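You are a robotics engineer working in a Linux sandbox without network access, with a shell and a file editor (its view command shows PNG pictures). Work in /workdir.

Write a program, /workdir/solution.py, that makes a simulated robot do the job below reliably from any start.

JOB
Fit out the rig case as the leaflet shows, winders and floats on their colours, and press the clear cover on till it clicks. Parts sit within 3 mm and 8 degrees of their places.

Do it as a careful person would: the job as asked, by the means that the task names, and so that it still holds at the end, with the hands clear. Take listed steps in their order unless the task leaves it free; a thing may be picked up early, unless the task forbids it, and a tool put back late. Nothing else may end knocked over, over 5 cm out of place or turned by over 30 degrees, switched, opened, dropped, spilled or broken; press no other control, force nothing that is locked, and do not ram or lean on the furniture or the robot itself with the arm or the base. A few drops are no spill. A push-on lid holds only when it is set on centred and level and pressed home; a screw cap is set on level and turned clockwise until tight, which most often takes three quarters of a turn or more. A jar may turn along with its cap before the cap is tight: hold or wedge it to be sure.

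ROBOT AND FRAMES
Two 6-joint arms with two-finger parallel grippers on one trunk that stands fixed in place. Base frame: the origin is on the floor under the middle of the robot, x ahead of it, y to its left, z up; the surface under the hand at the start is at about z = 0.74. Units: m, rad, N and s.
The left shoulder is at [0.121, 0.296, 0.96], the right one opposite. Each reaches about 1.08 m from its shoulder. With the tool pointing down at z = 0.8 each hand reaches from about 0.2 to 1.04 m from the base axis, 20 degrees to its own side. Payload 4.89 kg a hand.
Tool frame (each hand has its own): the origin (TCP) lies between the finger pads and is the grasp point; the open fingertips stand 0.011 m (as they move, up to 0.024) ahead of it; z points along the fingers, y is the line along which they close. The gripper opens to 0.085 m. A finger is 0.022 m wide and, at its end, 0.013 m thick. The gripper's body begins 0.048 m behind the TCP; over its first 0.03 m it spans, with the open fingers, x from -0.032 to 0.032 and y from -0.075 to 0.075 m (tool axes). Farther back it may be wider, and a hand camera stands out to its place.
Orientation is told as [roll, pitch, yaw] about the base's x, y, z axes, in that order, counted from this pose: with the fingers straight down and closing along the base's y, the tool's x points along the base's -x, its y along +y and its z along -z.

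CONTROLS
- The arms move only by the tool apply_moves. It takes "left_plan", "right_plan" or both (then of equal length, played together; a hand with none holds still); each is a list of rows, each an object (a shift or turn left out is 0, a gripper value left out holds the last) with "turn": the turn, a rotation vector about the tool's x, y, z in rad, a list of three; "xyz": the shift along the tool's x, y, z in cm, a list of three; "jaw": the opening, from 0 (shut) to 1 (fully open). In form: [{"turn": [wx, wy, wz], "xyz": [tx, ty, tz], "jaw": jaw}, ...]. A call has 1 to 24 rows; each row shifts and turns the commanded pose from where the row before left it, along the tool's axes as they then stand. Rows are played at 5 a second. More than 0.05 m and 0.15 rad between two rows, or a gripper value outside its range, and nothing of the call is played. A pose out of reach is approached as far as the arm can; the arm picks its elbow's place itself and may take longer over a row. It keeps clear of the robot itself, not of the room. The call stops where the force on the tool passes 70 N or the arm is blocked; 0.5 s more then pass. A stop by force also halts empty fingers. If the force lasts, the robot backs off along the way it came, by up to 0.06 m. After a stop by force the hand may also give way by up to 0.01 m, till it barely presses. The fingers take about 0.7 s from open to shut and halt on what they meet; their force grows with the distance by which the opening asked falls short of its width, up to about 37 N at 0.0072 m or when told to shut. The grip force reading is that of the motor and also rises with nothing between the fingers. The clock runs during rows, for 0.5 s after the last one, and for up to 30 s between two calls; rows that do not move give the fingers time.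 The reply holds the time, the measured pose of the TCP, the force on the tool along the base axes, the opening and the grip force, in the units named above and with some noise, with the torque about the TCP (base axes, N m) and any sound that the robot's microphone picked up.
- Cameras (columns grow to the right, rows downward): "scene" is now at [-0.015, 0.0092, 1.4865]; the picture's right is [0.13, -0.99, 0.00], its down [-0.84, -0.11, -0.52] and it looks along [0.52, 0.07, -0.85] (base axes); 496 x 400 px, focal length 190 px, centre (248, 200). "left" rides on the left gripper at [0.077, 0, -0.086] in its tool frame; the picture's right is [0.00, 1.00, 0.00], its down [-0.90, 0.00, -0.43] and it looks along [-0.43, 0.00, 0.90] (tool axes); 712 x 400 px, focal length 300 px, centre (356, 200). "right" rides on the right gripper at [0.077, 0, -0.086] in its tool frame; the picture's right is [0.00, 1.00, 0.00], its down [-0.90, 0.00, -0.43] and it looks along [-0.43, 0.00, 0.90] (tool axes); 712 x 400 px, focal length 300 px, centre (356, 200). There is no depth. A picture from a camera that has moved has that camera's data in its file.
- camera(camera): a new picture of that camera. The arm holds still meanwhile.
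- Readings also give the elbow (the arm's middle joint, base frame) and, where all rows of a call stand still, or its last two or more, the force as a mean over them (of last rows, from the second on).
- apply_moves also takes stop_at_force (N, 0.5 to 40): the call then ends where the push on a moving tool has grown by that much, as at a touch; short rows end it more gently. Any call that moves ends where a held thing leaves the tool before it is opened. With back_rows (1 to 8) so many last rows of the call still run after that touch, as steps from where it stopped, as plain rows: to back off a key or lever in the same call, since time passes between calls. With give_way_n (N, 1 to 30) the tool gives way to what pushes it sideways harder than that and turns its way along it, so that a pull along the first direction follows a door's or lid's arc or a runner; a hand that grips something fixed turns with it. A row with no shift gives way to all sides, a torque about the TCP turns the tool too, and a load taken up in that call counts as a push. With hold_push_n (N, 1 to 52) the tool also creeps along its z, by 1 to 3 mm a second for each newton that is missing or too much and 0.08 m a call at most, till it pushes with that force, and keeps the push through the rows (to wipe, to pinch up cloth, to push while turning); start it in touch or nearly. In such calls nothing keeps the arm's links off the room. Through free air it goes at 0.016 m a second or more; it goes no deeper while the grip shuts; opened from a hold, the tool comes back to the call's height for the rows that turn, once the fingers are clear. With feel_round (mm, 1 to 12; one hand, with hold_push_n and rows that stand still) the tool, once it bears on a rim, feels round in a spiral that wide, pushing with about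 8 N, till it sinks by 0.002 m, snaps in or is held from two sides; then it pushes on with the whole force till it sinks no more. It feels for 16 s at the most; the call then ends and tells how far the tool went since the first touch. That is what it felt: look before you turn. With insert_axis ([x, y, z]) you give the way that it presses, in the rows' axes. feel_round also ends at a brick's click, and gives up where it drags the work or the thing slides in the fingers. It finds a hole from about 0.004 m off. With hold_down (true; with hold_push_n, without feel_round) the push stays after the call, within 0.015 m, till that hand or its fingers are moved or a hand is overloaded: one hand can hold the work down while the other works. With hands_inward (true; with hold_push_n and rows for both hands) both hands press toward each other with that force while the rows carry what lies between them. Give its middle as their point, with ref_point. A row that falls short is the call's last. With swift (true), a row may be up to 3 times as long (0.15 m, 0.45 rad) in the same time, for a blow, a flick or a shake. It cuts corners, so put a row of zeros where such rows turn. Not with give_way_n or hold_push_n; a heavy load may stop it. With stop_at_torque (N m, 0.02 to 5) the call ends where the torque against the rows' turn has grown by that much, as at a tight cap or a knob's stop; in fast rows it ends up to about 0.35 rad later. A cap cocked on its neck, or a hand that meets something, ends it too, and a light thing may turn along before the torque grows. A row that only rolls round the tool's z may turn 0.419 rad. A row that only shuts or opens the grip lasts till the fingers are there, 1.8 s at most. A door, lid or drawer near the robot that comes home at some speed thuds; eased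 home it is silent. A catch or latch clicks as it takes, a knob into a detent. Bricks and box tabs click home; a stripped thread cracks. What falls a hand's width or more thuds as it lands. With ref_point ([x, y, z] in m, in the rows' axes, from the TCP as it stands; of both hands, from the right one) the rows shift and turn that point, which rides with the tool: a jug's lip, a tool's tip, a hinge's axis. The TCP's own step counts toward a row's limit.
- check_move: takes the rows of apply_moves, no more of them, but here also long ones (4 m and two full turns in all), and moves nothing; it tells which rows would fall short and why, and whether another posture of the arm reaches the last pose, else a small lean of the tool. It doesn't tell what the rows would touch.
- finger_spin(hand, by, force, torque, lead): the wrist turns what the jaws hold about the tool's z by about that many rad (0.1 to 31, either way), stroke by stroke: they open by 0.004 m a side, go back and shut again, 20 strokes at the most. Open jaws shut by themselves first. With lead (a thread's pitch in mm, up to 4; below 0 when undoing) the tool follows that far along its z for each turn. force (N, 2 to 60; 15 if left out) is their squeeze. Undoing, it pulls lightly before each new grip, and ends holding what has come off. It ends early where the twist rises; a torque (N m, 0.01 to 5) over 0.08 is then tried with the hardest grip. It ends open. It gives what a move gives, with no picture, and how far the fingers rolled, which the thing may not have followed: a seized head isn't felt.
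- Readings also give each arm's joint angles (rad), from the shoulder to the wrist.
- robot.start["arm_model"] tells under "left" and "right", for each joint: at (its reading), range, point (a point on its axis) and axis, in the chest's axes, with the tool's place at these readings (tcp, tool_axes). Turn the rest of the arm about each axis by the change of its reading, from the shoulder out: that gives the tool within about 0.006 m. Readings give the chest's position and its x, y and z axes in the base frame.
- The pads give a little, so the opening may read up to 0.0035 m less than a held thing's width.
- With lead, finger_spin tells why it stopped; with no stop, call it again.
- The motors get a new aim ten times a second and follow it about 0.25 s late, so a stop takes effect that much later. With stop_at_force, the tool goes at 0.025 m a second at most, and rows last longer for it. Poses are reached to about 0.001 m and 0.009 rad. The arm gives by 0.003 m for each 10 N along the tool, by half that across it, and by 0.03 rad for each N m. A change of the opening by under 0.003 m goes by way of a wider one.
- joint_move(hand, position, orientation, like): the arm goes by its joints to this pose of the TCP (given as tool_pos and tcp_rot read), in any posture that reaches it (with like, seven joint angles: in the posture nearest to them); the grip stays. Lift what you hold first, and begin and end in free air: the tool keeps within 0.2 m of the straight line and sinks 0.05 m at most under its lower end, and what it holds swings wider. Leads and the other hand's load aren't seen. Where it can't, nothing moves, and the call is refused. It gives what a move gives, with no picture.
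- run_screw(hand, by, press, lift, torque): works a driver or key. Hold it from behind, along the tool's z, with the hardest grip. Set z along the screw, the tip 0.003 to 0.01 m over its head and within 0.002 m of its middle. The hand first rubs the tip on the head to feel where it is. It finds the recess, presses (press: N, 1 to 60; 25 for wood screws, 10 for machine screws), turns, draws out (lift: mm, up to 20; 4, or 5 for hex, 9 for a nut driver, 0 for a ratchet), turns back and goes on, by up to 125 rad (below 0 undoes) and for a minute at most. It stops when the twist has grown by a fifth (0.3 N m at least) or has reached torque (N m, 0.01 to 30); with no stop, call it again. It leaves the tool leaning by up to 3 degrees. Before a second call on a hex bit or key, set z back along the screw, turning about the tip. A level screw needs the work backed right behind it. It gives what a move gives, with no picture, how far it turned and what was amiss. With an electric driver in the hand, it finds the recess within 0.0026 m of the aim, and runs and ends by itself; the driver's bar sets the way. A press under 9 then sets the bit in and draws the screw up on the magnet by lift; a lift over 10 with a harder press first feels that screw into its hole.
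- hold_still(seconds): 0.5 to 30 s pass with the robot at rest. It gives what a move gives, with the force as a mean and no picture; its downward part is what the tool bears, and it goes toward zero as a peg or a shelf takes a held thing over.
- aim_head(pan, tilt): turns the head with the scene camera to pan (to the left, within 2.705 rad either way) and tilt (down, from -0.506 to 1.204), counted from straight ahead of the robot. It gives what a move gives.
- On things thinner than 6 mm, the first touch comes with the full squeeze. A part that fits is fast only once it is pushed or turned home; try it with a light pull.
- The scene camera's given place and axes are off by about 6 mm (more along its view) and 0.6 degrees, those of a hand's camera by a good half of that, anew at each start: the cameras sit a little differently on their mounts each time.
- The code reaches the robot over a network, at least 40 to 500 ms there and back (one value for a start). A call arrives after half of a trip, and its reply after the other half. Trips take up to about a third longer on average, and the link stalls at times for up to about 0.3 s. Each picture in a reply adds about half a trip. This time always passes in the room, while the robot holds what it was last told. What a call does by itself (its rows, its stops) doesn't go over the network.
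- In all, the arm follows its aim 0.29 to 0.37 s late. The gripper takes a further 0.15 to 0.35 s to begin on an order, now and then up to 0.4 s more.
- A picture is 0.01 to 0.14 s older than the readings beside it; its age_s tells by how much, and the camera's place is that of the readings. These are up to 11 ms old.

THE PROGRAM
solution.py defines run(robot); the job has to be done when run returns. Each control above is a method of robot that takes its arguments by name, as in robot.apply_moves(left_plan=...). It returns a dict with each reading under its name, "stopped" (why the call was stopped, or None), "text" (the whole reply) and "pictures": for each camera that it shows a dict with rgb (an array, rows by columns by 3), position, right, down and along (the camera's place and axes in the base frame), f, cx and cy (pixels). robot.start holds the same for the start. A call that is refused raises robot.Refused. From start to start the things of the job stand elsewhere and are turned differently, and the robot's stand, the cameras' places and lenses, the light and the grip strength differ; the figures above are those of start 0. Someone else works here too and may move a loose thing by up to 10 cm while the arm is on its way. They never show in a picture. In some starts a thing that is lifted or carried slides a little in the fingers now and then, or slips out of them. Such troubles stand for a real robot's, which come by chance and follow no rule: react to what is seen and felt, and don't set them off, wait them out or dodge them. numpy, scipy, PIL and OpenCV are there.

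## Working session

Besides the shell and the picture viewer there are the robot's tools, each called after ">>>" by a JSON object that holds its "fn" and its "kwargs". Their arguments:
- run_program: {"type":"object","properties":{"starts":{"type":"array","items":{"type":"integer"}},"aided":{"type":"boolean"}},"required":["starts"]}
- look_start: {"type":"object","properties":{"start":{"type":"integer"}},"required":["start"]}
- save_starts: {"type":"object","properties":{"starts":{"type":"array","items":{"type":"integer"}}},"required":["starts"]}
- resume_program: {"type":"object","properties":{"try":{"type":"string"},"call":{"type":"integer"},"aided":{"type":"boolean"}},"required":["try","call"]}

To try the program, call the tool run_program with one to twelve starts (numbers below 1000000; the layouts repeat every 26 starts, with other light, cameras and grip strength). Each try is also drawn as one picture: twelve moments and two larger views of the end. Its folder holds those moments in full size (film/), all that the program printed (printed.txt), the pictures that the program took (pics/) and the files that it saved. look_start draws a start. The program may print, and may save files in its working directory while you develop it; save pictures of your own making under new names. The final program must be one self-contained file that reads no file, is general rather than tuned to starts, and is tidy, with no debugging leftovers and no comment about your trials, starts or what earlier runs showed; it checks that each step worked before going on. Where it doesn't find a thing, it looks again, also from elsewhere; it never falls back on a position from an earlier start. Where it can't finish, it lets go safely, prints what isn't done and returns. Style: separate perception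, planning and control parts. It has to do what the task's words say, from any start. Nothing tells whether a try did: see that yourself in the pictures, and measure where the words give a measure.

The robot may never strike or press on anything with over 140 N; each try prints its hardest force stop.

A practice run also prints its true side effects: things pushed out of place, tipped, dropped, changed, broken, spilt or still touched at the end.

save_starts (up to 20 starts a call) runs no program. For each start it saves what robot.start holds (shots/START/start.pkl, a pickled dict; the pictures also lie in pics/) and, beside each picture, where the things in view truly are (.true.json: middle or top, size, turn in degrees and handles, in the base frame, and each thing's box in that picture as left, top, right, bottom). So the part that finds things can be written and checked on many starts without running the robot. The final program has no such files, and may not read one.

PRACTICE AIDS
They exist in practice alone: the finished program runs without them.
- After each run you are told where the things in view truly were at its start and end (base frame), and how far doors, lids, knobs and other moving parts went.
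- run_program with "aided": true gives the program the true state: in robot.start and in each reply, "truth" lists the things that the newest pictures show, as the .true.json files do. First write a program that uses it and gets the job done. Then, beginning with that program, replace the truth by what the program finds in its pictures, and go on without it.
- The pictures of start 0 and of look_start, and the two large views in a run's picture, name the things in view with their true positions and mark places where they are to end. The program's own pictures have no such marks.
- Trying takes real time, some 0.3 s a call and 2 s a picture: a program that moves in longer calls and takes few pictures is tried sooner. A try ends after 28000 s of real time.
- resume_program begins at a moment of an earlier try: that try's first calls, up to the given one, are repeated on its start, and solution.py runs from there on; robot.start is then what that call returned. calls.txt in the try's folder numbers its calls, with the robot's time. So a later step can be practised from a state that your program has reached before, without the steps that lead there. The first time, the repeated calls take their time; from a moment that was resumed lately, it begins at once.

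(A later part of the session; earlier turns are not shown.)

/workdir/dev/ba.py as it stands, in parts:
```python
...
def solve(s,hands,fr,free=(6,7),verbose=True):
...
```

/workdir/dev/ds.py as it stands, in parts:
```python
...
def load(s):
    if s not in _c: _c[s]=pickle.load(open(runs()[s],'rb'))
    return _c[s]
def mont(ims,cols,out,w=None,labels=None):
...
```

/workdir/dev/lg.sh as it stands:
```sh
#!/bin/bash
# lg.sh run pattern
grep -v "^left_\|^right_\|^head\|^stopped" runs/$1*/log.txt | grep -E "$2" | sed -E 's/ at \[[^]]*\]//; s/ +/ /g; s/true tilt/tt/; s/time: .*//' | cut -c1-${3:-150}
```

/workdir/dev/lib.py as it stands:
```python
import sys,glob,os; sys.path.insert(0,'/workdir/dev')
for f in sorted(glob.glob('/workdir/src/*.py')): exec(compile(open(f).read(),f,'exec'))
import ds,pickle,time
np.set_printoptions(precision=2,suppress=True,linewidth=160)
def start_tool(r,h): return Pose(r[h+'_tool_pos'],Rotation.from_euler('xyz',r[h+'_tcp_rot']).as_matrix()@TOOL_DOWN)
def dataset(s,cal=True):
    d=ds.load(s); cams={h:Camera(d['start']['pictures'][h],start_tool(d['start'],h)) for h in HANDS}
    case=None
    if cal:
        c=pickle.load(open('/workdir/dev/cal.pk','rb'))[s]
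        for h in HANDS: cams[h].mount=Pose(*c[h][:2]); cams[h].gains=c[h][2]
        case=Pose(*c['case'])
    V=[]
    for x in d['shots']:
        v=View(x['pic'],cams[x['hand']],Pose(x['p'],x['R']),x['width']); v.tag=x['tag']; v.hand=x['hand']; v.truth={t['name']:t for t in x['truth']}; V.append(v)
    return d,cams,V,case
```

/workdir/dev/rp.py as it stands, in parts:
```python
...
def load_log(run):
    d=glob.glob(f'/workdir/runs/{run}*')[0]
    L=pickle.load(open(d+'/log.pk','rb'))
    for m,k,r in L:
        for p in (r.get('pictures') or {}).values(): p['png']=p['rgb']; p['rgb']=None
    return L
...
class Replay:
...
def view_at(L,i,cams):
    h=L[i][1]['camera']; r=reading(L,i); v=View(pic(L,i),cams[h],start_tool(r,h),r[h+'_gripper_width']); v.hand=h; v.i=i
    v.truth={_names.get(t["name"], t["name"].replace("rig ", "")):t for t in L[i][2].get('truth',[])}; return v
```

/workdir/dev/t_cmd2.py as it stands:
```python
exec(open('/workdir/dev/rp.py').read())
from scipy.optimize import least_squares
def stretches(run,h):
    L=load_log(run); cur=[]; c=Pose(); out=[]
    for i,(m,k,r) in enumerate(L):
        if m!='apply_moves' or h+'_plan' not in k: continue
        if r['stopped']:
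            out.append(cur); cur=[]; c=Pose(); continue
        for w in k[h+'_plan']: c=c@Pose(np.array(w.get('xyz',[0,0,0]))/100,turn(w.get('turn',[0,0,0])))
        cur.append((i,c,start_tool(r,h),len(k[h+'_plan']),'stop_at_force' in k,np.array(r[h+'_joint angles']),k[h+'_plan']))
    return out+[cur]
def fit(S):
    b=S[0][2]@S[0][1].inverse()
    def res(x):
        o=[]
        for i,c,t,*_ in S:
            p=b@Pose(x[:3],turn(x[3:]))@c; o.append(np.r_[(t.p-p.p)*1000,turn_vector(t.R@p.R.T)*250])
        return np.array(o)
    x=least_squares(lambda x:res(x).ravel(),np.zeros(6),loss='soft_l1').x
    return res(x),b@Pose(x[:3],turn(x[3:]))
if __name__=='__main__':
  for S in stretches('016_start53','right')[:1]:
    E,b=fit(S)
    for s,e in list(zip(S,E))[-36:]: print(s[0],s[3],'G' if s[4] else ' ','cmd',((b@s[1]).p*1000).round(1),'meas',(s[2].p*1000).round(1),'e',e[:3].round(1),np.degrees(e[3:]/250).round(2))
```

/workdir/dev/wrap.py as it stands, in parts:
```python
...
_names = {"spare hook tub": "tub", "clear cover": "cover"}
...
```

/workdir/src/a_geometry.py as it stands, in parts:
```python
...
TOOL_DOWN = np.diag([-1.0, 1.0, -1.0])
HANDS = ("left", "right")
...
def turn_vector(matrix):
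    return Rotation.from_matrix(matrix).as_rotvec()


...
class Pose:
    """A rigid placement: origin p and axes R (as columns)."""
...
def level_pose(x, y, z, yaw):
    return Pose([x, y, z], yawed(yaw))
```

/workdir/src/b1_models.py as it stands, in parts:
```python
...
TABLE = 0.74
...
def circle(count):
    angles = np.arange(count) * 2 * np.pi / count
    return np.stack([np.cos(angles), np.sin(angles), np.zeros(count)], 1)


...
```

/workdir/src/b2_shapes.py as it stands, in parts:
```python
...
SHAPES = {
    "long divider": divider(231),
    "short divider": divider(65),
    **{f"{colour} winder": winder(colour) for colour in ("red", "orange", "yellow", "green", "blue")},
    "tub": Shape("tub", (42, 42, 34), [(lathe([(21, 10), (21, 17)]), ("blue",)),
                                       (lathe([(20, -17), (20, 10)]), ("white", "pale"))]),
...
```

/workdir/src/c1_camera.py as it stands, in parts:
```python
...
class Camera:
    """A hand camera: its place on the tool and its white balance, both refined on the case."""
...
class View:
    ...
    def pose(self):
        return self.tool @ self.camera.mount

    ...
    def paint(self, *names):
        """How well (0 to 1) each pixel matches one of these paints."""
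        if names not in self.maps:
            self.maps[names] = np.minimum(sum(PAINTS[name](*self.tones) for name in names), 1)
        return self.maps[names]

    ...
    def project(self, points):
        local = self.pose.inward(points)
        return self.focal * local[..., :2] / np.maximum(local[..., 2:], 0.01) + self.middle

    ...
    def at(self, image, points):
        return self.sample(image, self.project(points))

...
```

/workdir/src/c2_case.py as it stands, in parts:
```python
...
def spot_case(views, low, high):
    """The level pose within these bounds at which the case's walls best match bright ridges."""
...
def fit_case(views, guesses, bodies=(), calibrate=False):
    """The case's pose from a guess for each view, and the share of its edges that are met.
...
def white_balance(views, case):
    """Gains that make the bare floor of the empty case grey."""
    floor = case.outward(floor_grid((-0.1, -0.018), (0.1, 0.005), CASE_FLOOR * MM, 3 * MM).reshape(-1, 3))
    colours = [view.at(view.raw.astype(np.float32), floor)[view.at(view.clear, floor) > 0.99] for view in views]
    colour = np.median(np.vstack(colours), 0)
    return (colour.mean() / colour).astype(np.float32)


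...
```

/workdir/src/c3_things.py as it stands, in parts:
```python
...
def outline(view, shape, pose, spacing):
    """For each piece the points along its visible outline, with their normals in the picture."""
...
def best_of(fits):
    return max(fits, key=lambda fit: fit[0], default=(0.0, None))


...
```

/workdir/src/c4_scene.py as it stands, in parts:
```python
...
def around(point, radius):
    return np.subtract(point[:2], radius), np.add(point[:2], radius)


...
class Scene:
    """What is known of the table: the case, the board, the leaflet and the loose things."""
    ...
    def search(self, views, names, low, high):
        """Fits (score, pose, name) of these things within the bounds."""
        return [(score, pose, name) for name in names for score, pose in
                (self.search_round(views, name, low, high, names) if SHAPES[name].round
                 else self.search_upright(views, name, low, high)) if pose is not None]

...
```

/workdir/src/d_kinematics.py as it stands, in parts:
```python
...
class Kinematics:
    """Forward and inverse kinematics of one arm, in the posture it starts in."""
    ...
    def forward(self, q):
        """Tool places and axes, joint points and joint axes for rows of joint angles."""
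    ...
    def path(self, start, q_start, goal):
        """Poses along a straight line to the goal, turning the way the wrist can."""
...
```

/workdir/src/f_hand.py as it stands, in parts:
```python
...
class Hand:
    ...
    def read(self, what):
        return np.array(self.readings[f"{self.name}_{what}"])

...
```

```bash
cd /workdir; cat > dev/t_cmd3.py <<'EOF'
__name__='x'; exec(open('/workdir/dev/t_cmd2.py').read())
rows=[]
for run in ('016_start53','016_start66','016_start69','016_start67'):
  for h in HANDS:
    for S in stretches(run,h):
        if len(S)<8: continue
        E,b=fit(S)
        for s,e in zip(S,E): rows.append((s,e,b@s[1],h,run))
E=np.array([r[1] for r in rows]); P=np.array([r[0][2].p for r in rows])*1000; Q=np.array([r[0][5] for r in rows]); G=np.array([r[0][4] for r in rows])
print(len(E),'sd',E.std(0),'guarded',E[G].std(0),'free',E[~G].std(0))
for k in range(3): print(np.histogram(E[:,k],np.arange(-3.25,3.3,0.5))[0])
def period(v,ps):
    a=np.abs(np.exp(2j*np.pi*v[None]/ps[:,None]).mean(1)); i=a.argmax(); return ps[i].round(4),a[i].round(2)
for k in range(3): print('xyz',period(P[:,k],1/np.arange(1/8,1/0.7,0.0002)))
for k in (0,1,3,4,5,6): print('q',k,period(Q[:,k]*1000,1/np.arange(1/20,1/2.1,0.00003)))
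Rt=np.array([Rotation.from_matrix(r[0][2].R@TOOL_DOWN.T).as_euler('xyz') for r in rows])
for k in range(3): print('rot',period(Rt[:,k]*1000,1/np.arange(1/30,1/2.1,0.00003)))
pickle.dump([(r[1],r[2].p,r[2].R,r[0][2].p,r[0][2].R,r[0][5],r[0][6],r[0][4],r[3],r[4],r[0][0]) for r in rows],open('/tmp/e.pk','wb'))
EOF
python3 dev/t_cmd3.py; ls runs/012_start0; tail -30 runs/012_start0/printed.txt | cut -c1-150; cat dev/exp.py | head -30
```

```text
1060 sd [0.9  0.88 0.97 0.55 0.59 0.62] guarded [0.65 0.52 0.73 0.58 0.64 0.64] free [0.95 0.95 1.02 0.54 0.57 0.62]
[  6   8  21  31  91 193 343 210  96  32  12   6   2]
[ 12   5  14  34  88 208 326 219  94  28  17   7   2]
[  5  15  16  41  81 230 285 208  89  41  26   9   2]
xyz (np.float64(5.2029), np.float64(0.11))
xyz (np.float64(6.1881), np.float64(0.13))
xyz (np.float64(7.6687), np.float64(0.3))
q 0 (np.float64(2.3417), np.float64(0.55))
q 1 (np.float64(2.3414), np.float64(0.54))
q 3 (np.float64(2.3417), np.float64(0.54))
q 4 (np.float64(2.3419), np.float64(0.56))
q 5 (np.float64(2.3414), np.float64(0.57))
q 6 (np.float64(2.3417), np.float64(0.54))
rot (np.float64(30.0), np.float64(0.72))
rot (np.float64(29.1093), np.float64(0.69))
rot (np.float64(2.3416), np.float64(0.47))
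calls.txt
film
film.png
pics
printed.txt
reach.pk
solution.py

def run(robot):
    np.set_printoptions(precision=1,suppress=True)
    S={'r':robot.start}; log=open('log.txt','w'); h='left'
    chest=Pose(robot.start['chest position'],np.array(robot.start['chest axes']).T)
    K=Kinematics(robot.start['arm_model'][h],chest)
    def tool(): return Pose(S['r'][h+'_tool_pos'],Rotation.from_euler('xyz',S['r'][h+'_tcp_rot']).as_matrix()@TOOL_DOWN)
    S['c']=tool()
    def go(g,tag,extra=1):
        a=S['c']; rows=[]
        for b in K.path(a,np.array(S['r'][h+'_joint angles'])[K.live],g):
            d=a.inverse()@b; rows.append({'xyz':(d.p*100).tolist(),'turn':turn_vector(d.R).tolist()}); a=b
        rows+=[{}]*extra
        for i in range(0,len(rows),24): S['r']=robot.apply_moves(**{h+'_plan':rows[i:i+24]})
        S['c']=g; t=tool()
        print(tag,len(rows),(t.p-g.p)*1000,turn_vector(t.R@g.R.T)*1000,file=log)
    A=Pose([0.45,0.3,0.95],TOOL_DOWN); go(A,'first')
    for i in range(9): go(S['c'].shifted([0,0.0003,0]),'cam'); robot.camera(camera='left')
    for i in range(9): go(S['c'].shifted([0,0.0003,0]),'other'); robot.apply_moves(right_plan=[{}])
    for i in range(9): go(S['c'].shifted([0,0.0003,0]),'plain')
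    for i in range(5): go(A.shifted([0,-0.3,0]),'line'); go(A,'line')
    for i in range(5): go(Pose(A.p+[0.1,-0.3,0],yawed(-1.5)@turn([0,0.3,0])@TOOL_DOWN),'turn'); go(A,'turn')
    log.close()
```

```bash
cd /workdir; cat > dev/t_cmd4.py <<'EOF'
exec(open('/workdir/dev/rp.py').read())
D=pickle.load(open('/tmp/e.pk','rb'))
st=pickle.load(open('shots/1/start.pkl','rb')); chest=Pose(st['chest position'],np.array(st['chest axes']).T)
K={h:Kinematics(st['arm_model'][h],chest) for h in HANDS}
X=[];M=[];G=[];N=[];prev=None
for e,cp,cR,tp,tR,q,rows,g,h,run,i in D:
    k=K[h]; q=q[k.live]; p,R,pts,ax=k.forward(q[None])
    J=np.hstack([np.cross(ax[0],p[0]-pts[0]),ax[0]]).T
    dq=np.linalg.solve(J,np.r_[tp-cp,turn_vector(tR@cR.T)])
    mv=[w for w in rows if 'xyz' in w]
    if not mv: continue
    v=np.linalg.solve(J,np.r_[cR@np.array(mv[-1]['xyz'])/100,cR@np.array(mv[-1]['turn'])])
    X.append(np.degrees(dq)); M.append(np.degrees(v)); G.append(g); N.append(len(rows)-len(mv))
X=np.array(X);M=np.array(M);G=np.array(G);N=np.array(N)
np.set_printoptions(precision=3)
print('sd',X.std(0),'guarded',X[G].std(0))
for j in range(6): print(j,np.histogram(X[:,j],np.arange(-0.425,0.43,0.05))[0])
for name,sel in (('guarded',G),('rest1',~G&(N==1)),('rest3',~G&(N==3))):
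    print(name,sel.sum(),'mean along motion',[ (X[sel,j]*np.sign(M[sel,j]))[np.abs(M[sel,j])>0.05].mean().round(3) for j in range(6)],X[sel].std(0))
print(np.corrcoef(X.T).round(2))
EOF
python3 dev/t_cmd4.py
```

```text
sd [0.144 0.185 0.234 0.275 0.138 0.215] guarded [0.109 0.142 0.158 0.254 0.15  0.193]
0 [  1   2  10  13  29  40  99 154 149 136  72  56  32  20  11   3   4]
1 [  6   7  16  16  40  56  94 123 132 108  85  52  32  17  14   8   7]
2 [  8  18  22  24  50  55  70  84  90 104  90  62  42  34  19   9   6]
3 [19 21 35 33 49 64 58 54 67 91 54 64 41 46 26 19 19]
4 [  0   3  11  22  62  60  95 115 119 109  79  71  56  28  12   3   3]
5 [ 4 11 30 33 51 71 88 79 90 89 66 66 43 34 27 14  6]
guarded 210 mean along motion [np.float64(nan), np.float64(-0.003), np.float64(-0.008), np.float64(-0.007), np.float64(-0.242), np.float64(nan)] [0.109 0.142 0.158 0.254 0.15  0.193]
rest1 198 mean along motion [np.float64(-0.096), np.float64(-0.015), np.float64(-0.035), np.float64(-0.019), np.float64(-0.064), np.float64(-0.081)] [0.124 0.163 0.205 0.278 0.142 0.194]
rest3 432 mean along motion [np.float64(-0.001), np.float64(-0.004), np.float64(-0.004), np.float64(0.002), np.float64(-0.016), np.float64(-0.034)] [0.165 0.213 0.276 0.283 0.131 0.232]
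[[ 1.    0.31 -0.14  0.13  0.46  0.74]
 [ 0.31  1.   -0.56  0.1   0.13  0.26]
 [-0.14 -0.56  1.    0.68 -0.08 -0.1 ]
 [ 0.13  0.1   0.68  1.    0.06  0.11]
 [ 0.46  0.13 -0.08  0.06  1.    0.33]
 [ 0.74  0.26 -0.1   0.11  0.33  1.  ]]/workdir/dev/t_cmd4.py:19: RuntimeWarning: Mean of empty slice.
  print(name,sel.sum(),'mean along motion',[ (X[sel,j]*np.sign(M[sel,j]))[np.abs(M[sel,j])>0.05].mean().round(3) for j in range(6)],X[sel].std(0))
numpy/_core/_methods.py:144: RuntimeWarning: invalid value encountered in scalar divide
  ret = ret.dtype.type(ret / rcount)
```

```bash
cd /workdir; ls runs/*/log.txt | head; f=$(grep -l "plain" runs/*/log.txt runs/*/printed.txt | head -1); echo $f; paste - - < $f | cut -c1-130 | head -30
```

```text
runs/008_start24/log.txt
runs/010_start27/log.txt
runs/013_start0/log.txt
runs/013_start7/log.txt
runs/016_start53/log.txt
runs/016_start66/log.txt
runs/016_start67/log.txt
runs/016_start69/log.txt
runs/010_start27/log.txt
first 5 [-0.5 -0.7  0.8] [-2. -2. -0.]	cam 2 [-0.5 -1.   0.8] [0. 0. 0.]
cam 2 [-0.7 -0.2 -0.4] [0. 0. 0.]	cam 2 [-0.9  0.6 -0.3] [0. 0. 0.]
cam 2 [-0.9  0.3 -0.2] [0. 0. 0.]	cam 2 [-0.1 -0.  -0.1] [0. 0. 0.]
cam 2 [-0.1 -0.3 -0.1] [0. 0. 0.]	cam 2 [-0.1 -0.6 -0.1] [0. 0. 0.]
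cam 2 [-0.1 -0.9 -0.1] [0. 0. 0.]	cam 2 [-0.6  0.9 -0.1] [0. 0. 0.]
other 2 [ 0.8 -0.3 -0.1] [0. 0. 0.]	other 2 [ 0.8 -0.6 -0.1] [0. 0. 0.]
other 2 [ 0.3  0.9 -0.1] [0. 0. 0.]	other 2 [ 0.4  0.7 -0.1] [0. 0. 0.]
other 2 [-1.   1.1 -0.2] [0. 0. 0.]	other 2 [ 0.1  1.  -0.1] [0. 0. 0.]
other 2 [-1.   0.6  0. ] [0. 0. 0.]	other 2 [ 0.6 -0.6 -0.2] [0. 0. 0.]
other 2 [ 0.  -0.2  0. ] [0. 0. 0.]	plain 2 [ 0.1 -0.5  0. ] [0. 0. 0.]
plain 2 [ 0.1 -0.8  0. ] [0. 0. 0.]	plain 2 [-0.2  0.1 -0.1] [0. 0. 0.]
plain 2 [-0.2 -0.2 -0.1] [0. 0. 0.]	plain 2 [-0.2 -0.5 -0.1] [0. 0. 0.]
plain 2 [-0.3  0.2 -0.1] [0. 0. 0.]	plain 2 [-0.3 -0.1 -0.1] [0. 0. 0.]
plain 2 [-0.3 -0.4 -0.1] [0. 0. 0.]	plain 2 [0.4 0.7 0. ] [0. 0. 0.]
line 8 [0.  0.4 0.1] [2. 0. 0.]	line 8 [-0.8  1.8 -0.4] [-2.  0.  0.]
line 8 [ 0.2 -0.4 -1.3] [2. 0. 0.]	line 8 [-0.3  0.8 -2.6] [-2.  0.  0.]
line 8 [-0.7 -1.4  0. ] [2. 0. 0.]	line 8 [-0.6  0.4 -1.7] [-2.  0.  0.]
line 8 [-1.3  2.2 -1.5] [2. 0. 0.]	line 8 [-2.2  0.2  4.5] [-2.  0.  0.]
line 8 [-2.7  0.1 -2. ] [2. 0. 0.]	line 8 [-1.1  0.2  1.8] [-2.  0.  0.]
turn 14 [-1.5 -1.9  0.5] [-2.2  2.7  3.9]	turn 14 [1.2 0.2 1.2] [ 2. -5.  0.]
turn 14 [ 0.   2.3 -1.3] [ 0.1 -1.9  0.4]	turn 14 [0.7 1.1 0. ] [-2.  2.  0.]
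turn 14 [ 0.4  1.1 -2.3] [ 2.1 -1.8  3.4]	turn 14 [0.3 0.1 0.6] [-0.  2.  2.]
turn 14 [-0.1 -0.4 -0.8] [ 2.   0.1 -3. ]	turn 14 [-1.1  0.6 -1.5] [-2.  3.  0.]
turn 14 [ 0.6 -1.5 -1.5] [1.  0.1 1. ]	turn 14 [-0.5 -0.8  0.5] [0. 2. 0.]
```

```bash
cd /workdir; cat > dev/t_cmd5.py <<'EOF'
exec(open('/workdir/dev/rp.py').read())
D=pickle.load(open('/tmp/e.pk','rb'))
segs=[]
for d in D:
    if segs and segs[-1][-1][8:10]==d[8:10] and np.linalg.norm(segs[-1][-1][1]-d[1])<9 and d[10]>segs[-1][-1][10] and True: segs[-1].append(d)
    else: segs.append([d])
__name__='x'; exec(open('/workdir/dev/t_cmd2.py').read())
SS=[]
for run in ('016_start53','016_start66','016_start69','016_start67'):
  for h in HANDS:
    for S in stretches(run,h):
        if len(S)>=12: SS.append((S,*fit(S)))
for lag in (1,2,3,5,8):
    d=np.vstack([E[lag:]-E[:-lag] for S,E,b in SS]); print(lag,d.std(0))
rec=[]
for S,E,b in SS:
    for k in range(1,len(S)):
        mv=[np.linalg.norm(w['xyz'])*10 for w in S[k][6] if 'xyz' in w]
        rec.append((sum(mv),mv[-1] if mv else 0,S[k][4],np.linalg.norm(E[k,:3]),np.linalg.norm(E[k-1,:3]),np.linalg.norm(E[k,:3]-E[k-1,:3]),E[k,:3]@E[k-1,:3]))
rec=np.array(rec)
for g in (0,1):
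  for a,b in ((0,0.01),(0.01,2),(2,6),(6,15),(15,30),(30,60)):
    k=(rec[:,1]>=a)&(rec[:,1]<b)&(rec[:,2]==g)
    if k.sum()>3: print('guard',g,'row',a,b,k.sum(),'len',rec[k,0].mean().round(),'|e|',np.sqrt((rec[k,3]**2).mean()).round(2),'|e before|',np.sqrt((rec[k,4]**2).mean()).round(2),'|de|',np.sqrt((rec[k,5]**2).mean()).round(2),'carry',(rec[k,6].sum()/(rec[k,4]**2).sum()).round(2))
EOF
python3 dev/t_cmd5.py
```

```text
1 [1.06 1.08 1.07 0.55 0.57 0.61]
2 [1.25 1.25 1.24 0.72 0.73 0.79]
3 [1.24 1.24 1.25 0.81 0.83 0.84]
5 [1.28 1.27 1.35 0.84 0.93 0.91]
8 [1.45 1.43 1.57 0.83 0.94 0.95]
guard 0 row 0 0.01 160 len 0.0 |e| 1.03 |e before| 1.08 |de| 0.38 carry 0.89
guard 0 row 0.01 2 163 len 4.0 |e| 1.12 |e before| 1.77 |de| 1.66 carry 0.26
guard 0 row 2 6 60 len 16.0 |e| 1.72 |e before| 2.24 |de| 1.36 carry 0.61
guard 0 row 6 15 149 len 83.0 |e| 1.41 |e before| 1.26 |de| 1.63 carry 0.29
guard 0 row 15 30 41 len 234.0 |e| 1.79 |e before| 1.85 |de| 2.32 carry 0.18
guard 0 row 30 60 181 len 347.0 |e| 2.63 |e before| 2.06 |de| 2.97 carry 0.28
guard 1 row 0.01 2 14 len 26.0 |e| 1.27 |e before| 1.01 |de| 1.41 carry 0.31
guard 1 row 2 6 192 len 42.0 |e| 1.1 |e before| 1.33 |de| 1.58 carry 0.14
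```

```bash
cd /workdir; grep -B9 -A8 "stopped on its way" runs/016_start69/log.txt | sed -E 's/ +/ /g' | cut -c1-200; echo ======; grep -B5 -A5 "touched" runs/016_start66/log.txt | sed -E 's/ +/ /g'| cut -c1-200; grep -B2 "no plan" runs/016_start6[69]/log.txt | sed -E 's/ +/ /g'| cut -c1-200
```

```text
 [197] case case 0.93 at [ 654.5 -255.8 740. ] tilt 0.0 yaw -41.5 | err [ 0.5 0.2 -12. ] true tilt 0 yaw -42.0
 inserted False [0.01 0.03 0.65] [-0.3 -0.3 1. ] [-0.03 0.01 -0.02]
 [201] left yellow winder 0.00 at [ 656.7 -209.5 771.6] tilt 90.0 yaw 34.6 | err [ 0.7 -0.5 0.6] true tilt 0 yaw 138.0
 [207] examine green winder 0.98 at [476.6 239. 774.8] tilt 91.6 yaw 148.1 | err [-0.4 -0. -0.2] true tilt 2 yaw 50.0
 plan right True 7.7 0 refused 0
 [213] confirm green winder 0.79 at [476.2 239.3 774. ] tilt 91.7 yaw 148.7 | err [-0.8 0.3 -1. ] true tilt 2 yaw 50.0
 width 0.0161 0.016 21.0
 [217] gripped green winder 0.00 at [476.7 239.1 774.9] tilt 88.4 yaw -129.7 | err [-0.3 0.1 -0.1] true tilt 1 yaw 50.0
 [220] STOP stopped in row 2 (right hand): the held thing left the tool; the commanded pose is now the measured one
green winder: the right hand was stopped on its way
 [221] lost green winder 0.00 at [478.4 239.3 886.5] tilt 178.4 yaw -40.5 | err [-31.6 -39.7 138.5] true tilt 90 yaw -171.0
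 [229] examine green winder 0.00 at [479.4 239.6 756.4] tilt 24.7 yaw -5.9 | err [-30.6 -39.4 8.4] true tilt 90 yaw -171.0
 [244] examine green winder 0.98 at [509.8 279.6 747.8] tilt 3.5 yaw -6.5 | err [-0.2 0.6 -0.2] true tilt 90 yaw -171.0
 plan right False 10.5 2.0 refused 0
 [250] confirm green winder 0.78 at [509.8 279.5 747.8] tilt 0.5 yaw -8.5 | err [-0.2 0.5 -0.2] true tilt 90 yaw -171.0
 width 0.0518 0.052000000000000005 20.9
 [254] gripped green winder 0.00 at [509.8 279.3 747.9] tilt 3.5 yaw -6.5 | err [-0.2 0.3 -0.1] true tilt 90 yaw -76.0
 [258] held green winder 0.00 at [603.5 197. 858. ] tilt 89.9 yaw -11.4 | err [ 0.5 0. -0. ] true tilt 109 yaw 111.0
======
 inserted False [ 0.77 -0.18 -0.56] [-0.3 0.5 0.8] [ 0. -0.01 -0.03]
 [259] left blue winder 0.00 at [ 338.8 -326.2 770.4] tilt 90.2 yaw -79.3 | err [-0.2 0.8 -0.6] true tilt 0 yaw 101.0
 [265] examine tub 0.85 at [248.9 39.3 766.2] tilt 0.3 yaw 1.0 | err [-0.1 0.3 0.2] true tilt 0 yaw 114.0
 plan left True 7.1 0.0 refused 0
 [271] confirm tub 0.74 at [249.7 38.4 763.5] tilt 1.9 yaw -2.4 | err [ 0.7 -0.6 -2.5] true tilt 0 yaw 114.0
tub: the fingers touched something on the way down
 [281] examine tub 0.01 at [246.5 40.1 773.5] tilt 7.7 yaw 1.3 | err [-51.5 -36.9 7.5] true tilt 0 yaw 122.0
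 [296] examine tub 0.89 at [298.3 77.4 766.4] tilt 0.5 yaw -12.0 | err [0.3 0.4 0.4] true tilt 0 yaw 122.0
 plan left True 7.1 0.0 refused 0
 [302] confirm tub 0.75 at [299.3 77. 764.7] tilt 1.6 yaw -11.1 | err [ 1.3 0. -1.3] true tilt 0 yaw 122.0
 width 0.0412 0.042 22.0
runs/016_start66/log.txt- [345] left small sinker 0.00 at [ 241.5 -211.7 776. ] tilt 0.2 yaw -63.8 | err [ 0.5 -0.7 13. ] true tilt 0 yaw 61.0
runs/016_start66/log.txt- [351] examine medium sinker 0.45 at [ 320.1 -153. 749. ] tilt 90.0 yaw -112.0 | err [ 5.1 -3. -2. ] true tilt 84 yaw 173.0
runs/016_start66/log.txt:medium sinker no plan
--
runs/016_start69/log.txt- [413] examine medium sinker 0.25 at [ 171.6 -238.6 749. ] tilt 90.0 yaw 110.2 | err [-371.4 -75.6 -0. ] true tilt 90 yaw -136.0
runs/016_start69/log.txt- [431] examine medium sinker 0.44 at [ 541.1 -158.9 749. ] tilt 90.0 yaw -45.8 | err [-1.9 4.1 0. ] true tilt 90 yaw -136.0
runs/016_start69/log.txt:medium sinker no plan
```

```bash
cd /workdir; grep -v "^left_\|^right_\|^head\|^stopped\|case case\|survey\|confirm" runs/016_start67/log.txt | sed -E 's/ +/ /g; s/true tilt/tt/' | cut -c1-170 | sed -n '/examine small/,$p' | head -70
```

```text
 [360] examine small sinker 0.55 at [220.4 194. 758. ] tilt 0.0 yaw 0.1 | err [ 0.4 -0. -0. ] tt 0 yaw -111.0
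 plan left True 7.2 1.9 refused 0
 width 0.0142 0.014 36.0
 [370] gripped small sinker 0.00 at [220.8 194.3 758.1] tilt 0.0 yaw -44.9 | err [-0.2 0.3 0.1] tt 0 yaw -111.0
 [374] held small sinker 0.00 at [ 293. -334.7 853.6] tilt 0.2 yaw 17.5 | err [-0. 0.3 0.6] tt 0 yaw -49.0
 [377] held small sinker 0.00 at [ 303.6 -329.3 792.7] tilt 0.2 yaw 17.9 | err [-0.4 -0.3 0.7] tt 0 yaw -49.0
 inserted False [3.21 0.49 8.7 ] [-0.2 -0.1 1. ] [-0.02 0.01 -0.03]
 [381] left small sinker 0.00 at [ 302.9 -330.8 779.2] tilt 0.2 yaw 17.9 | err [13.9 1.2 10.2] tt 70 yaw -74.0
 [387] examine medium sinker 0.51 at [207.8 70.7 749. ] tilt 90.0 yaw 1.2 | err [1.8 3.7 0. ] tt 90 yaw 86.0
 plan left False 13.3 2.5 refused 1
 plan right False 13.1 2.5 refused 1
 plan left False 18.1 4.5 refused 2
 plan right False 17.7 4.5 refused 2
 plan left False 7.2 3.0 refused 0
 width 0.0177 0.018000000000000002 35.5
 [424] gripped medium sinker 0.00 at [207.8 71.7 749.1] tilt 90.0 yaw 0.8 | err [ 1.8 -0.3 0.1] tt 90 yaw 91.0
 [428] held medium sinker 0.00 at [281.1 -50.1 839.8] tilt 89.7 yaw 119.8 | err [ 1.1 -2.1 0.8] tt 90 yaw 30.0
 set down False [-0.7 0.26 0.1 ]
 [439] examine medium sinker 0.63 at [280.2 -46.3 749. ] tilt 90.0 yaw 131.1 | err [ 0.2 0.7 -0. ] tt 90 yaw 30.0
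 plan left False 10.5 2.0 refused 0
 width 0.0181 0.018000000000000002 36.2
 [451] gripped medium sinker 0.00 at [279.5 -46.6 749. ] tilt 90.0 yaw -152.6 | err [-0.5 0.4 0. ] tt 90 yaw 29.0
 [456] held medium sinker 0.00 at [332.9 -59.5 851.8] tilt 0.2 yaw -90.2 | err [-0.1 0.5 0.8] tt 1 yaw 144.0
 set down False [-0.02 -0.51 0.46]
 [466] examine medium sinker 0.75 at [331.6 -60.1 760. ] tilt 0.0 yaw 39.0 | err [-0.4 -0.1 -0. ] tt 0 yaw 144.0
 plan left True 3.4 0.0 refused 0
 width 0.0177 0.018000000000000002 35.4
 [477] gripped medium sinker 0.00 at [330.4 -61.3 759.9] tilt 0.1 yaw -51.5 | err [ 0.4 -0.3 -0.1] tt 0 yaw 144.0
 [480] STOP stopped in row 11 (left hand): the held thing left the tool; the commanded pose is now the measured one
medium sinker: the left hand was stopped on its way
 [481] lost medium sinker 0.00 at [ 308.7 -289.7 874.6] tilt 179.4 yaw 78.4 | err [ -8.3 -84.7 112.6] tt 60 yaw 128.0
 [488] examine medium sinker 0.33 at [ 306.6 -294.9 760. ] tilt 0.0 yaw 69.9 | err [-10.4 -89.9 -2. ] tt 60 yaw 128.0
 [510] examine medium sinker 0.21 at [ 173.3 -170.6 749. ] tilt 90.0 yaw -96.6 | err [-143.7 34.4 -13. ] tt 60 yaw 128.0
 [534] examine medium sinker 0.28 at [173.1 -82.3 749. ] tilt 90.0 yaw -84.0 | err [-143.9 122.7 -13. ] tt 60 yaw 128.0
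medium sinker not found
 [560] examine large sinker 0.71 at [250.8 395.9 751. ] tilt 90.0 yaw 79.5 | err [-0.2 -1.1 -0. ] tt 90 yaw 176.0
 plan left False 12.4 2.5 refused 2
 plan left False 17.3 4.5 refused 1
 plan right False 12.1 4.0 refused 0
 width 0.0216 0.022 35.8
 [586] gripped large sinker 0.00 at [251.5 395.9 751.1] tilt 89.7 yaw 85.9 | err [-0.5 -1.1 0.1] tt 90 yaw 176.0
 [590] held large sinker 0.00 at [263.2 71.7 844.1] tilt 89.9 yaw 18.9 | err [-0.8 -1.3 0.1] tt 90 yaw 150.0
 set down False [ 0.02 0.43 -0.1 ]
 [600] examine large sinker 0.84 at [262.7 72.8 760. ] tilt 90.0 yaw -125.6 | err [-0.3 0.8 -0. ] tt 90 yaw 150.0
 plan right False 10.1 2.0 refused 1
 plan right False 10.2 2.0 refused 1
 plan right False 10.3 2.0 refused 1
 plan right False 10.4 2.0 refused 0
 width 0.0215 0.022 35.7
 [622] gripped large sinker 0.00 at [262.3 73. 760.1] tilt 90.0 yaw -119.4 | err [0.3 0. 0.1] tt 90 yaw 150.0
 [625] STOP stopped in row 20 (right hand): the held thing left the tool; the commanded pose is now the measured one
 [625] SOUND thud
large sinker: the right hand was stopped on its way
 [626] lost large sinker 0.00 at [280.2 -38.3 858.1] tilt 135.2 yaw 135.1 | err [ 97.2 76.7 106.1] tt 80 yaw 72.0
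 [633] examine large sinker 0.01 at [280.8 -39.5 760. ] tilt 0.0 yaw 0.9 | err [96.8 74.5 8. ] tt 80 yaw 72.0
 [648] examine large sinker 0.45 at [ 183.6 -114. 751. ] tilt 90.0 yaw -19.0 | err [-0.4 -0. -1. ] tt 80 yaw 72.0
 plan right False 16.9 4.5 refused 2
 plan left False 17.1 4.5 refused 2
large sinker no plan
 [666] examine orange float 0.85 at [350.5 227.1 776. ] tilt 0.0 yaw -5.4 | err [-0.5 0.1 0. ] tt 0 yaw -76.0
 plan left True 3.7 0.0 refused 0
 width 0.0244 0.025 36.2
 [676] gripped orange float 0.00 at [350.8 227.4 776. ] tilt 0.4 yaw -20.4 | err [-0.2 -0.6 0. ] tt 0 yaw -76.0
 [680] held orange float 0.00 at [ 329.6 -188.2 858.3] tilt 0.3 yaw -102.1 | err [-0.4 -0.2 0.3] tt 1 yaw -158.0
 [683] held orange float 0.00 at [ 330. -194.9 795.5] tilt 0.2 yaw -102.4 | err [-0. 0.1 0.5] tt 1 yaw -158.0
 inserted False [ 0.19 -2.88 14.1 ] [0.3 0.2 1.8] [0.01 0.01 0. ]
 [687] left orange float 0.00 at [ 329.6 -194.6 786.1] tilt 0.2 yaw -102.4 | err [ 0.6 -6.6 10.1] tt 10 yaw -163.0
 [693] examine white float 0.76 at [416.4 49. 776. ] tilt 0.0 yaw -42.4 | err [ 0.4 -0. 0. ] tt 0 yaw -44.0
 plan left True 3.5 0.0 refused 0
 width 0.0248 0.025 35.7
```

```bash
cd /workdir; grep -v "^left_\|^right_\|^head\|^stopped\|case case\|survey\|confirm" runs/016_start67/log.txt | sed -E 's/ +/ /g; s/true tilt/tt/' | cut -c1-170 | sed -n '/examine cover/,$p' | head -40; python3 - <<'EOF'
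exec(open('/workdir/dev/rp.py').read())
for run in ('016_start67','016_start69'):
    L=load_log(run)
    for i,(m,k,r) in enumerate(L):
        if r.get('stopped') and 'left the tool' in r['stopped']:
            h=[x for x in HANDS if x+'_plan' in k][0]
            for j in range(i-5,i+1):
                q=L[j][2]
                if h+'_tool_pos' in q: print('  ',j,q['time'],len(L[j][1].get(h+'_plan',[])),q[h+'_tool_pos'],q[h+'_gripper_width'],q[h+'_gripper_force'])
            print()
    print([(i,r['sound']) for i,(m,k,r) in enumerate(L) if 'sound' in r])
EOF
grep -h SOUND runs/016*/log.txt;  dev/lg.sh 016_start69 "cover|pressed" | tail -9
```

```text
 [721] examine cover 0.60 at [ 507.3 -159.8 779.3] tilt 0.0 yaw 88.3 | err [ 0.3 0.2 -2.7] tt 0 yaw -92.0
 plan left True 3.4 0.0 refused 0
 width 0.0158 0.016 36.0
 [732] gripped cover 0.00 at [ 506.5 -159.8 779.3] tilt 0.1 yaw -91.7 | err [-0.5 0.2 -2.7] tt 0 yaw -92.0
 [733] STOP stopped in row 8 (left hand): the held thing left the tool; the commanded pose is now the measured one
cover: the left hand was stopped on its way
 [734] lost cover 0.00 at [ 507.1 -160. 890. ] tilt 179.7 yaw 88.2 | err [ 0.1 0. 108. ] tt 0 yaw -91.0
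 [741] examine cover 0.73 at [ 510.6 -160.4 771.8] tilt 0.0 yaw 88.4 | err [ 3.6 -0.4 -10.2] tt 0 yaw -91.0
 plan left True 3.4 0.0 refused 0
 width 0.0154 0.016 36.0
 [751] gripped cover 0.00 at [ 510.5 -160.4 771.8] tilt 0.1 yaw -91.6 | err [ -0.5 -0.4 -10.2] tt 0 yaw -92.0
 [755] held cover 0.00 at [ 283.4 -232.4 874.1] tilt 0.3 yaw -102.0 | err [ 0.4 -0.4 -9.9] tt 0 yaw -102.0
 [757] held cover 0.00 at [ 281.4 -233.3 848.1] tilt 0.3 yaw -102.0 | err [ 0.4 -0.3 -9.9] tt 0 yaw -102.0
 inserted False [ -0.6 0.08 -17.46] [ 0.1 -0.3 -1.6] [-0.03 -0.01 0. ]
 pressed 15 [ -0.3 -0.62 -17.66] [-0.4 1. -1.5] time: 1323.6
 [763] pressed cover 0.00 at [ 281.7 -233.1 785.3] tilt 0.2 yaw -102.1 | err [-0.3 -0.1 -9.7] tt 0 yaw -102.0
 [764] SOUND snap
 pressed 25 [ -0.2 -0.52 -18.86] [ 0.6 -0.3 -0.7] time: 1327.4
heard: snap
 [765] pressed cover 0.00 at [ 281.8 -233. 784.1] tilt 0.2 yaw -102.1 | err [-0.2 0. -9.9] tt 0 yaw -102.0
 pressed 38 [ -0. -0.72 -19.06] [-0.6 1.5 2.3] time: 1332.1
 [767] pressed cover 0.00 at [ 282.2 -233.4 783.9] tilt 0.4 yaw -102.1 | err [ 0.2 -0.4 -10.1] tt 0 yaw -102.0
 [770] left cover 0.00 at [ 282.2 -233.4 783.9] tilt 0.4 yaw -102.1 | err [ 0.2 -0.4 -10.1] tt 0 yaw -102.0
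Not done: medium sinker, large sinker
 cpu 186
   475 861.0 9 [0.3292, -0.0599, 0.7809] 0.0356 0.0
   476 862.9 2 [0.3294, -0.0599, 0.7808] 0.0177 35.4
   478 865.9 9 [0.329, -0.0594, 0.8729] 0.0177 36.1
   480 869.0 11 [0.3087, -0.2897, 0.8746] 0.0 29.0

   620 1097.7 9 [0.2642, 0.0764, 0.7766] 0.0397 0.1
   621 1099.6 2 [0.2642, 0.0764, 0.7767] 0.0215 35.7
   623 1102.4 8 [0.2661, 0.0778, 0.8598] 0.0215 35.9
   625 1107.9 20 [0.2802, -0.0383, 0.8581] 0.0002 29.0

   729 1265.7 1 [0.5066, -0.1597, 0.8521] 0.0333 0.1
   730 1268.4 9 [0.5067, -0.1601, 0.8323] 0.0333 0.0
   731 1270.3 2 [0.5067, -0.1601, 0.8323] 0.0158 36.0
   733 1272.8 10 [0.5071, -0.16, 0.89] 0.0001 26.5

[]
   215 317.4 9 [0.4775, 0.2394, 0.8036] 0.0341 0.0
   216 319.1 2 [0.4775, 0.2394, 0.8037] 0.0161 21.0
   218 321.5 8 [0.4789, 0.2407, 0.8867] 0.0 17.2
   220 322.4 16 [0.4784, 0.2393, 0.8865] 0.0 17.1

[]
  [625] SOUND thud
  [764] SOUND snap
  [590] SOUND snap
 [580] held cover 0.00 tilt 0.1 yaw -41.3 | err [ -0.2 -0.3 -13.6] tt 0 yaw -41.0
 [583] held cover 0.00 tilt 0.1 yaw -41.3 | err [ 0.3 0.6 -13.4] tt 0 yaw -41.0
 pressed 15 [ 0.82 -0.11 -20.66] [-0.6 0.5 1.3] 
 [589] pressed cover 0.00 tilt 0.1 yaw -41.3 | err [ 0.5 0.2 -12.7] tt 0 yaw -41.0
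 pressed 25 [ 0.32 -0.01 -21.96] [-3.1 0.6 1. ] 
 [591] pressed cover 0.00 tilt 0.1 yaw -41.3 | err [ 0. 0.3 -13. ] tt 0 yaw -41.0
 pressed 38 [ 0.62 0.09 -23.96] [0.2 0. 1.6] 
 [593] pressed cover 0.00 tilt 0.2 yaw -41.3 | err [ 0.4 -0.5 -15. ] tt 0 yaw -41.0
 [596] left cover 0.00 tilt 0.2 yaw -41.3 | err [ 0.4 -0.5 -15. ] tt 0 yaw -41.0
```

```bash
cd /workdir; cat > dev/t_slide.py <<'EOF'
import re,sys,glob,numpy as np
for f in sorted(glob.glob(f'/workdir/runs/{sys.argv[1]}*/log.txt')):
    g=None;n=0;out=[]
    for l in open(f):
        m=re.match(r'\s+\[(\d+)\] (gripped|held|left) (.*?) 0.00 at.*tilt ([\d.]+) yaw ([-\d.]+) \| err \[(.*?)\] true tilt (\d+) yaw ([-\d.]+)',l)
        if not m: continue
        e=np.array(m[6].split(),float)
        if m[2]=='gripped': g=e;n+=1;first=True
        elif m[2]=='held' and g is not None:
            if abs(np.linalg.norm(e[:2])-np.linalg.norm(g[:2]))>1.3 or abs(e[2]-g[2])>1.3 or ('winder' not in m[3] and abs(float(m[4])-float(m[7]))>2.5): out.append(f'[{m[1]}] {m[3]} {g}->{e} tilt {m[4]}/{m[7]}')
    print(f.split('/')[-2],n,'lifts'); [print('   ',o) for o in out]
EOF
python3 dev/t_slide.py 01[36]; for r in 66 69 67; do dev/lg.sh 016_start$r "inserted" | awk '{printf "%s %s %s %s | ", $2,$3,$4,$5}'; echo; done; dev/lg.sh 016_start67 "long div" 
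```

```text
013_start0 0 lifts
013_start7 0 lifts
016_start53 17 lifts
016_start66 13 lifts
016_start67 20 lifts
    [152] red winder [-0.3  0.3 -0.2]->[ 3.6 -0.9  4.8] tilt 89.8/30
    [155] red winder [-0.3  0.3 -0.2]->[ 3.6 -0.6  5.5] tilt 89.8/30
    [291] green winder [ 0.7  0.1 -0.1]->[-0.1  0.  11.9] tilt 90.0/1
    [294] green winder [ 0.7  0.1 -0.1]->[ 0.6  0.3 12. ] tilt 90.0/1
016_start69 17 lifts
    [310] blue winder [-0.1  0.3  0.7]->[0.6 0.4 4.5] tilt 89.9/1
    [313] blue winder [-0.1  0.3  0.7]->[0.6 0.6 4.5] tilt 89.8/1
False [ 0.19 -0.91 | False [-1.5 -3.99 19.11] | False [ 1.03 0.3 | False [ 1.11 0.44 | False [ 0.11 -0.5 | False [ 0.52 -0.29 | False [ 0.77 -0.18 | False [-0.87 0.28 0.54] | False [ 0.82 -1.21 | False [ 1.35 -2.14 | False [-0.75 0.11 0.2 | False [ 0.81 -1.82 | False [-0.75 0.58 -8.11] | 
False [ 1.75 -0.49 | False [ 0.88 0.58 | False [0.26 0.77 0.11] | False [-0.64 0.18 0.47] | False [0.01 0.03 0.65] | False [ 0.84 0.06 | False [0.42 0.58 4.19] | False [ 0.25 -0.2 | False [-1.08 -1.58 5.5 | False [ 0.53 -0.29 | False [ 0.25 0.22 | False [ 0.4 0.03 | False [ 0.72 -0.11 | 
False [-0.18 3.92 17.67] | False [ 0.36 -0.71 | False [ 1.44 -0.3 | False [-0.76 -0.53 0.74] | False [-0.38 0.23 0.93] | False [ 0.22 0.12 | False [-0.18 0.59 0.31] | False [-0.12 -0.29 0.82] | False [3.21 0.49 8.7 | False [ 0.19 -2.88 | True [-0.32 -0.42 0. | False [ -0.6 0.08 | 
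 [72] survey long divider 0.00 tilt 0.0 yaw -90.0 | err [-0. 0.3 1.2] tt 0 yaw -90.0
 [78] examine long divider 0.75 tilt 0.0 yaw -90.0 | err [-0.1 0.5 0.1] tt 0 yaw -90.0
 [85] confirm long divider 0.96 tilt 0.0 yaw -90.0 | err [-0.1 0.5 4.5] tt 0 yaw -90.0
 [90] gripped long divider 0.00 tilt 0.3 yaw -90.0 | err [0.3 0.6 0.1] tt 0 yaw -90.0
 [94] held long divider 0.00 tilt 0.1 yaw -102.6 | err [-0.3 1. 0.5] tt 0 yaw -103.0
 [97] held long divider 0.00 tilt 0.1 yaw -102.6 | err [0.2 1.1 0.1] tt 0 yaw -103.0
 [101] left long divider 0.00 tilt 0.3 yaw -102.4 | err [0.4 1.3 7.7] tt 5 yaw -102.0
```

```bash
cd /workdir; cat >> dev/rp.py <<'EOF'
def cams_of(run):
    f=f'/tmp/cams_{run}.pk'
    if not os.path.exists(f):
        L=load_log(run); hands={}
        rb=Replay(L); rd=dict(rb.start); out={}
        for h in HANDS:
            c=Camera(rd['pictures'][h],start_tool(rd,h)); idx=[i for i,(m,k,r) in enumerate(L) if m=='camera' and k['camera']==h][:8]
            V=[view_at(L,i,{h:c}) for i in idx]; V=[v for v in V if v.pose.p[2]<1.05][:6]
            t=[v.truth['case'] for v in V if 'case' in v.truth][0]; g=level_pose(*t['centre'][:2],TABLE,np.radians(t['yaw']))
            case,sc=fit_case(V,[fit_case([v],[spot_case([v],*around(g.p,0.05))])[0] for v in V],calibrate=True)
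            out[h]=(c.mount.p,c.mount.R,white_balance(V,case))
        pickle.dump(out,open(f,'wb'))
    o=pickle.load(open(f,'rb')); cams={}
    for h in HANDS:
        c=Camera.__new__(Camera); c.mount=c.given=Pose(*o[h][:2]); c.gains=o[h][2]; cams[h]=c
    return cams
def crop(v,p,r=60,z=3):
    c=np.round(v.project(np.array(p))).astype(int); im=np.pad(np.clip(v.rgb*110/np.median(v.rgb),0,255),((400,400),(400,400),(0,0)))
    c=np.clip(c,-300,[1000,700])
    return cv2.resize(im[c[1]+400-r:c[1]+400+r,c[0]+400-r:c[0]+400+r],None,fx=z,fy=z,interpolation=cv2.INTER_CUBIC).clip(0,255)
def shots(L,a,b): return [i for i in range(a,min(b+1,len(L))) if L[i][0]=='camera']
EOF
python3 - <<'EOF'
exec(open('/workdir/dev/rp.py').read())
ims=[];lab=[]
for run,a,b,n in (('016_start66',346,351,'medium sinker'),('016_start69',424,431,'medium sinker'),('016_start67',382,387,'medium sinker'),('016_start67',683,687,'medium sinker'),('016_start67',676,680,'small sinker'),('016_start67',642,648,'large sinker')):
    L=load_log(run); C=cams_of(run)
    for i in shots(L,a,b)[-2:]:
        v=view_at(L,i,C)
        if n in v.truth: ims.append(crop(v,v.truth[n]['centre'],55)); lab.append(f'{run[-2:]} {i} {n}')
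ds.mont(ims,4,'v/a.png',labels=lab)
EOF
```

```text
(no output)
```

View /workdir/v/a.png

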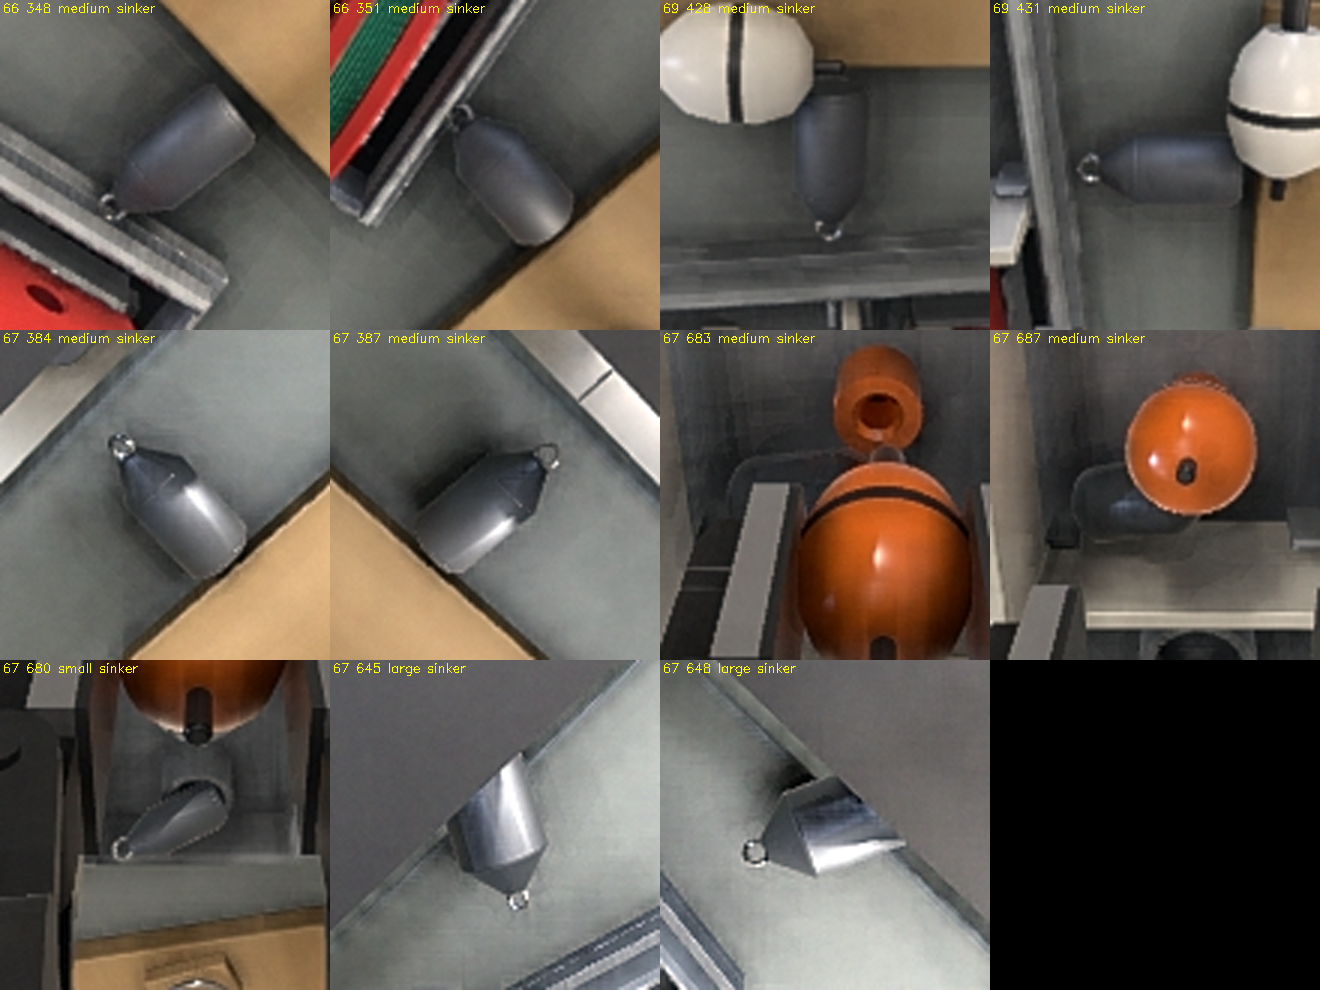

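```bash
cd /workdir; cat >> dev/rp.py <<'EOF'
def drawfit(v,name,pose,centre,r=55,z=3,paint=None,col=(0,255,0),im=None):
    c=np.round(v.project(np.array(centre))).astype(int)
    if im is None:
        if paint is None: im=crop(v,centre,r,z)
        else: im=np.dstack([cv2.resize(np.pad(paint*255,400)[c[1]+400-r:c[1]+400+r,c[0]+400-r:c[0]+400+r],None,fx=z,fy=z)]*3)
    im=np.ascontiguousarray(im).astype(np.uint8)
    if pose is not None:
        for pts,_,_ in outline(v,SHAPES[name],pose,3):
            for p in (v.project(pts)-c+r+0.5)*z: cv2.circle(im,(int(p[0]),int(p[1])),1,col,-1)
    return im
def scene_of(L,i,without=()):
    T={}
    for m,k,r in L[:i+1]:
        for t in r.get('truth') or []: T[_names.get(t["name"], t["name"].replace("rig ", ""))]=t
    sc=Scene(); lp=lambda t:level_pose(*t['centre'][:2],TABLE,np.radians(t['yaw']))
    sc.case=lp(T['case']); sc.board=lp(T['case parts board'])
    return sc,T
EOF
cat > dev/t_sink.py <<'EOF'
exec(open('/workdir/dev/rp.py').read())
ims=[];lab=[]
for run,a,b,n in (('016_start66',346,351,'medium sinker'),('016_start69',424,431,'medium sinker'),('016_start67',382,387,'medium sinker'),('016_start67',555,560,'large sinker')):
    L=load_log(run); C=cams_of(run); V=[view_at(L,i,C) for i in shots(L,a,b)[-2:]]; sc,T=scene_of(L,b); c=np.array(T[n]['centre'])
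    score,pose,_=best_of(sc.search(V,[n],*around(c,0.03)))
    print(run,round(score,2),(pose.p-c)*1000,pose.axis,T[n]['yaw'],T[n]['tilt'])
    for v in V: ims+=[drawfit(v,n,pose,c),drawfit(v,n,None,c,paint=v.paint('lead'))]
ds.mont(ims,4,'v/a.png')
EOF
python3 dev/t_sink.py
```

```text
016_start66 0.45 [ 5.08 -2.96 -2.  ] [-0.46 -0.89  0.  ] 173.0 84
016_start69 0.51 [-1.12  4.47  0.  ] [ 0.57 -0.82  0.  ] -136.0 90
016_start67 0.5 [ 1.88  2.96 -0.  ] [-1.   -0.07 -0.  ] 86.0 90
016_start67 0.71 [-0.25 -1.16 -0.  ] [0.07 1.   0.  ] 176.0 90
```

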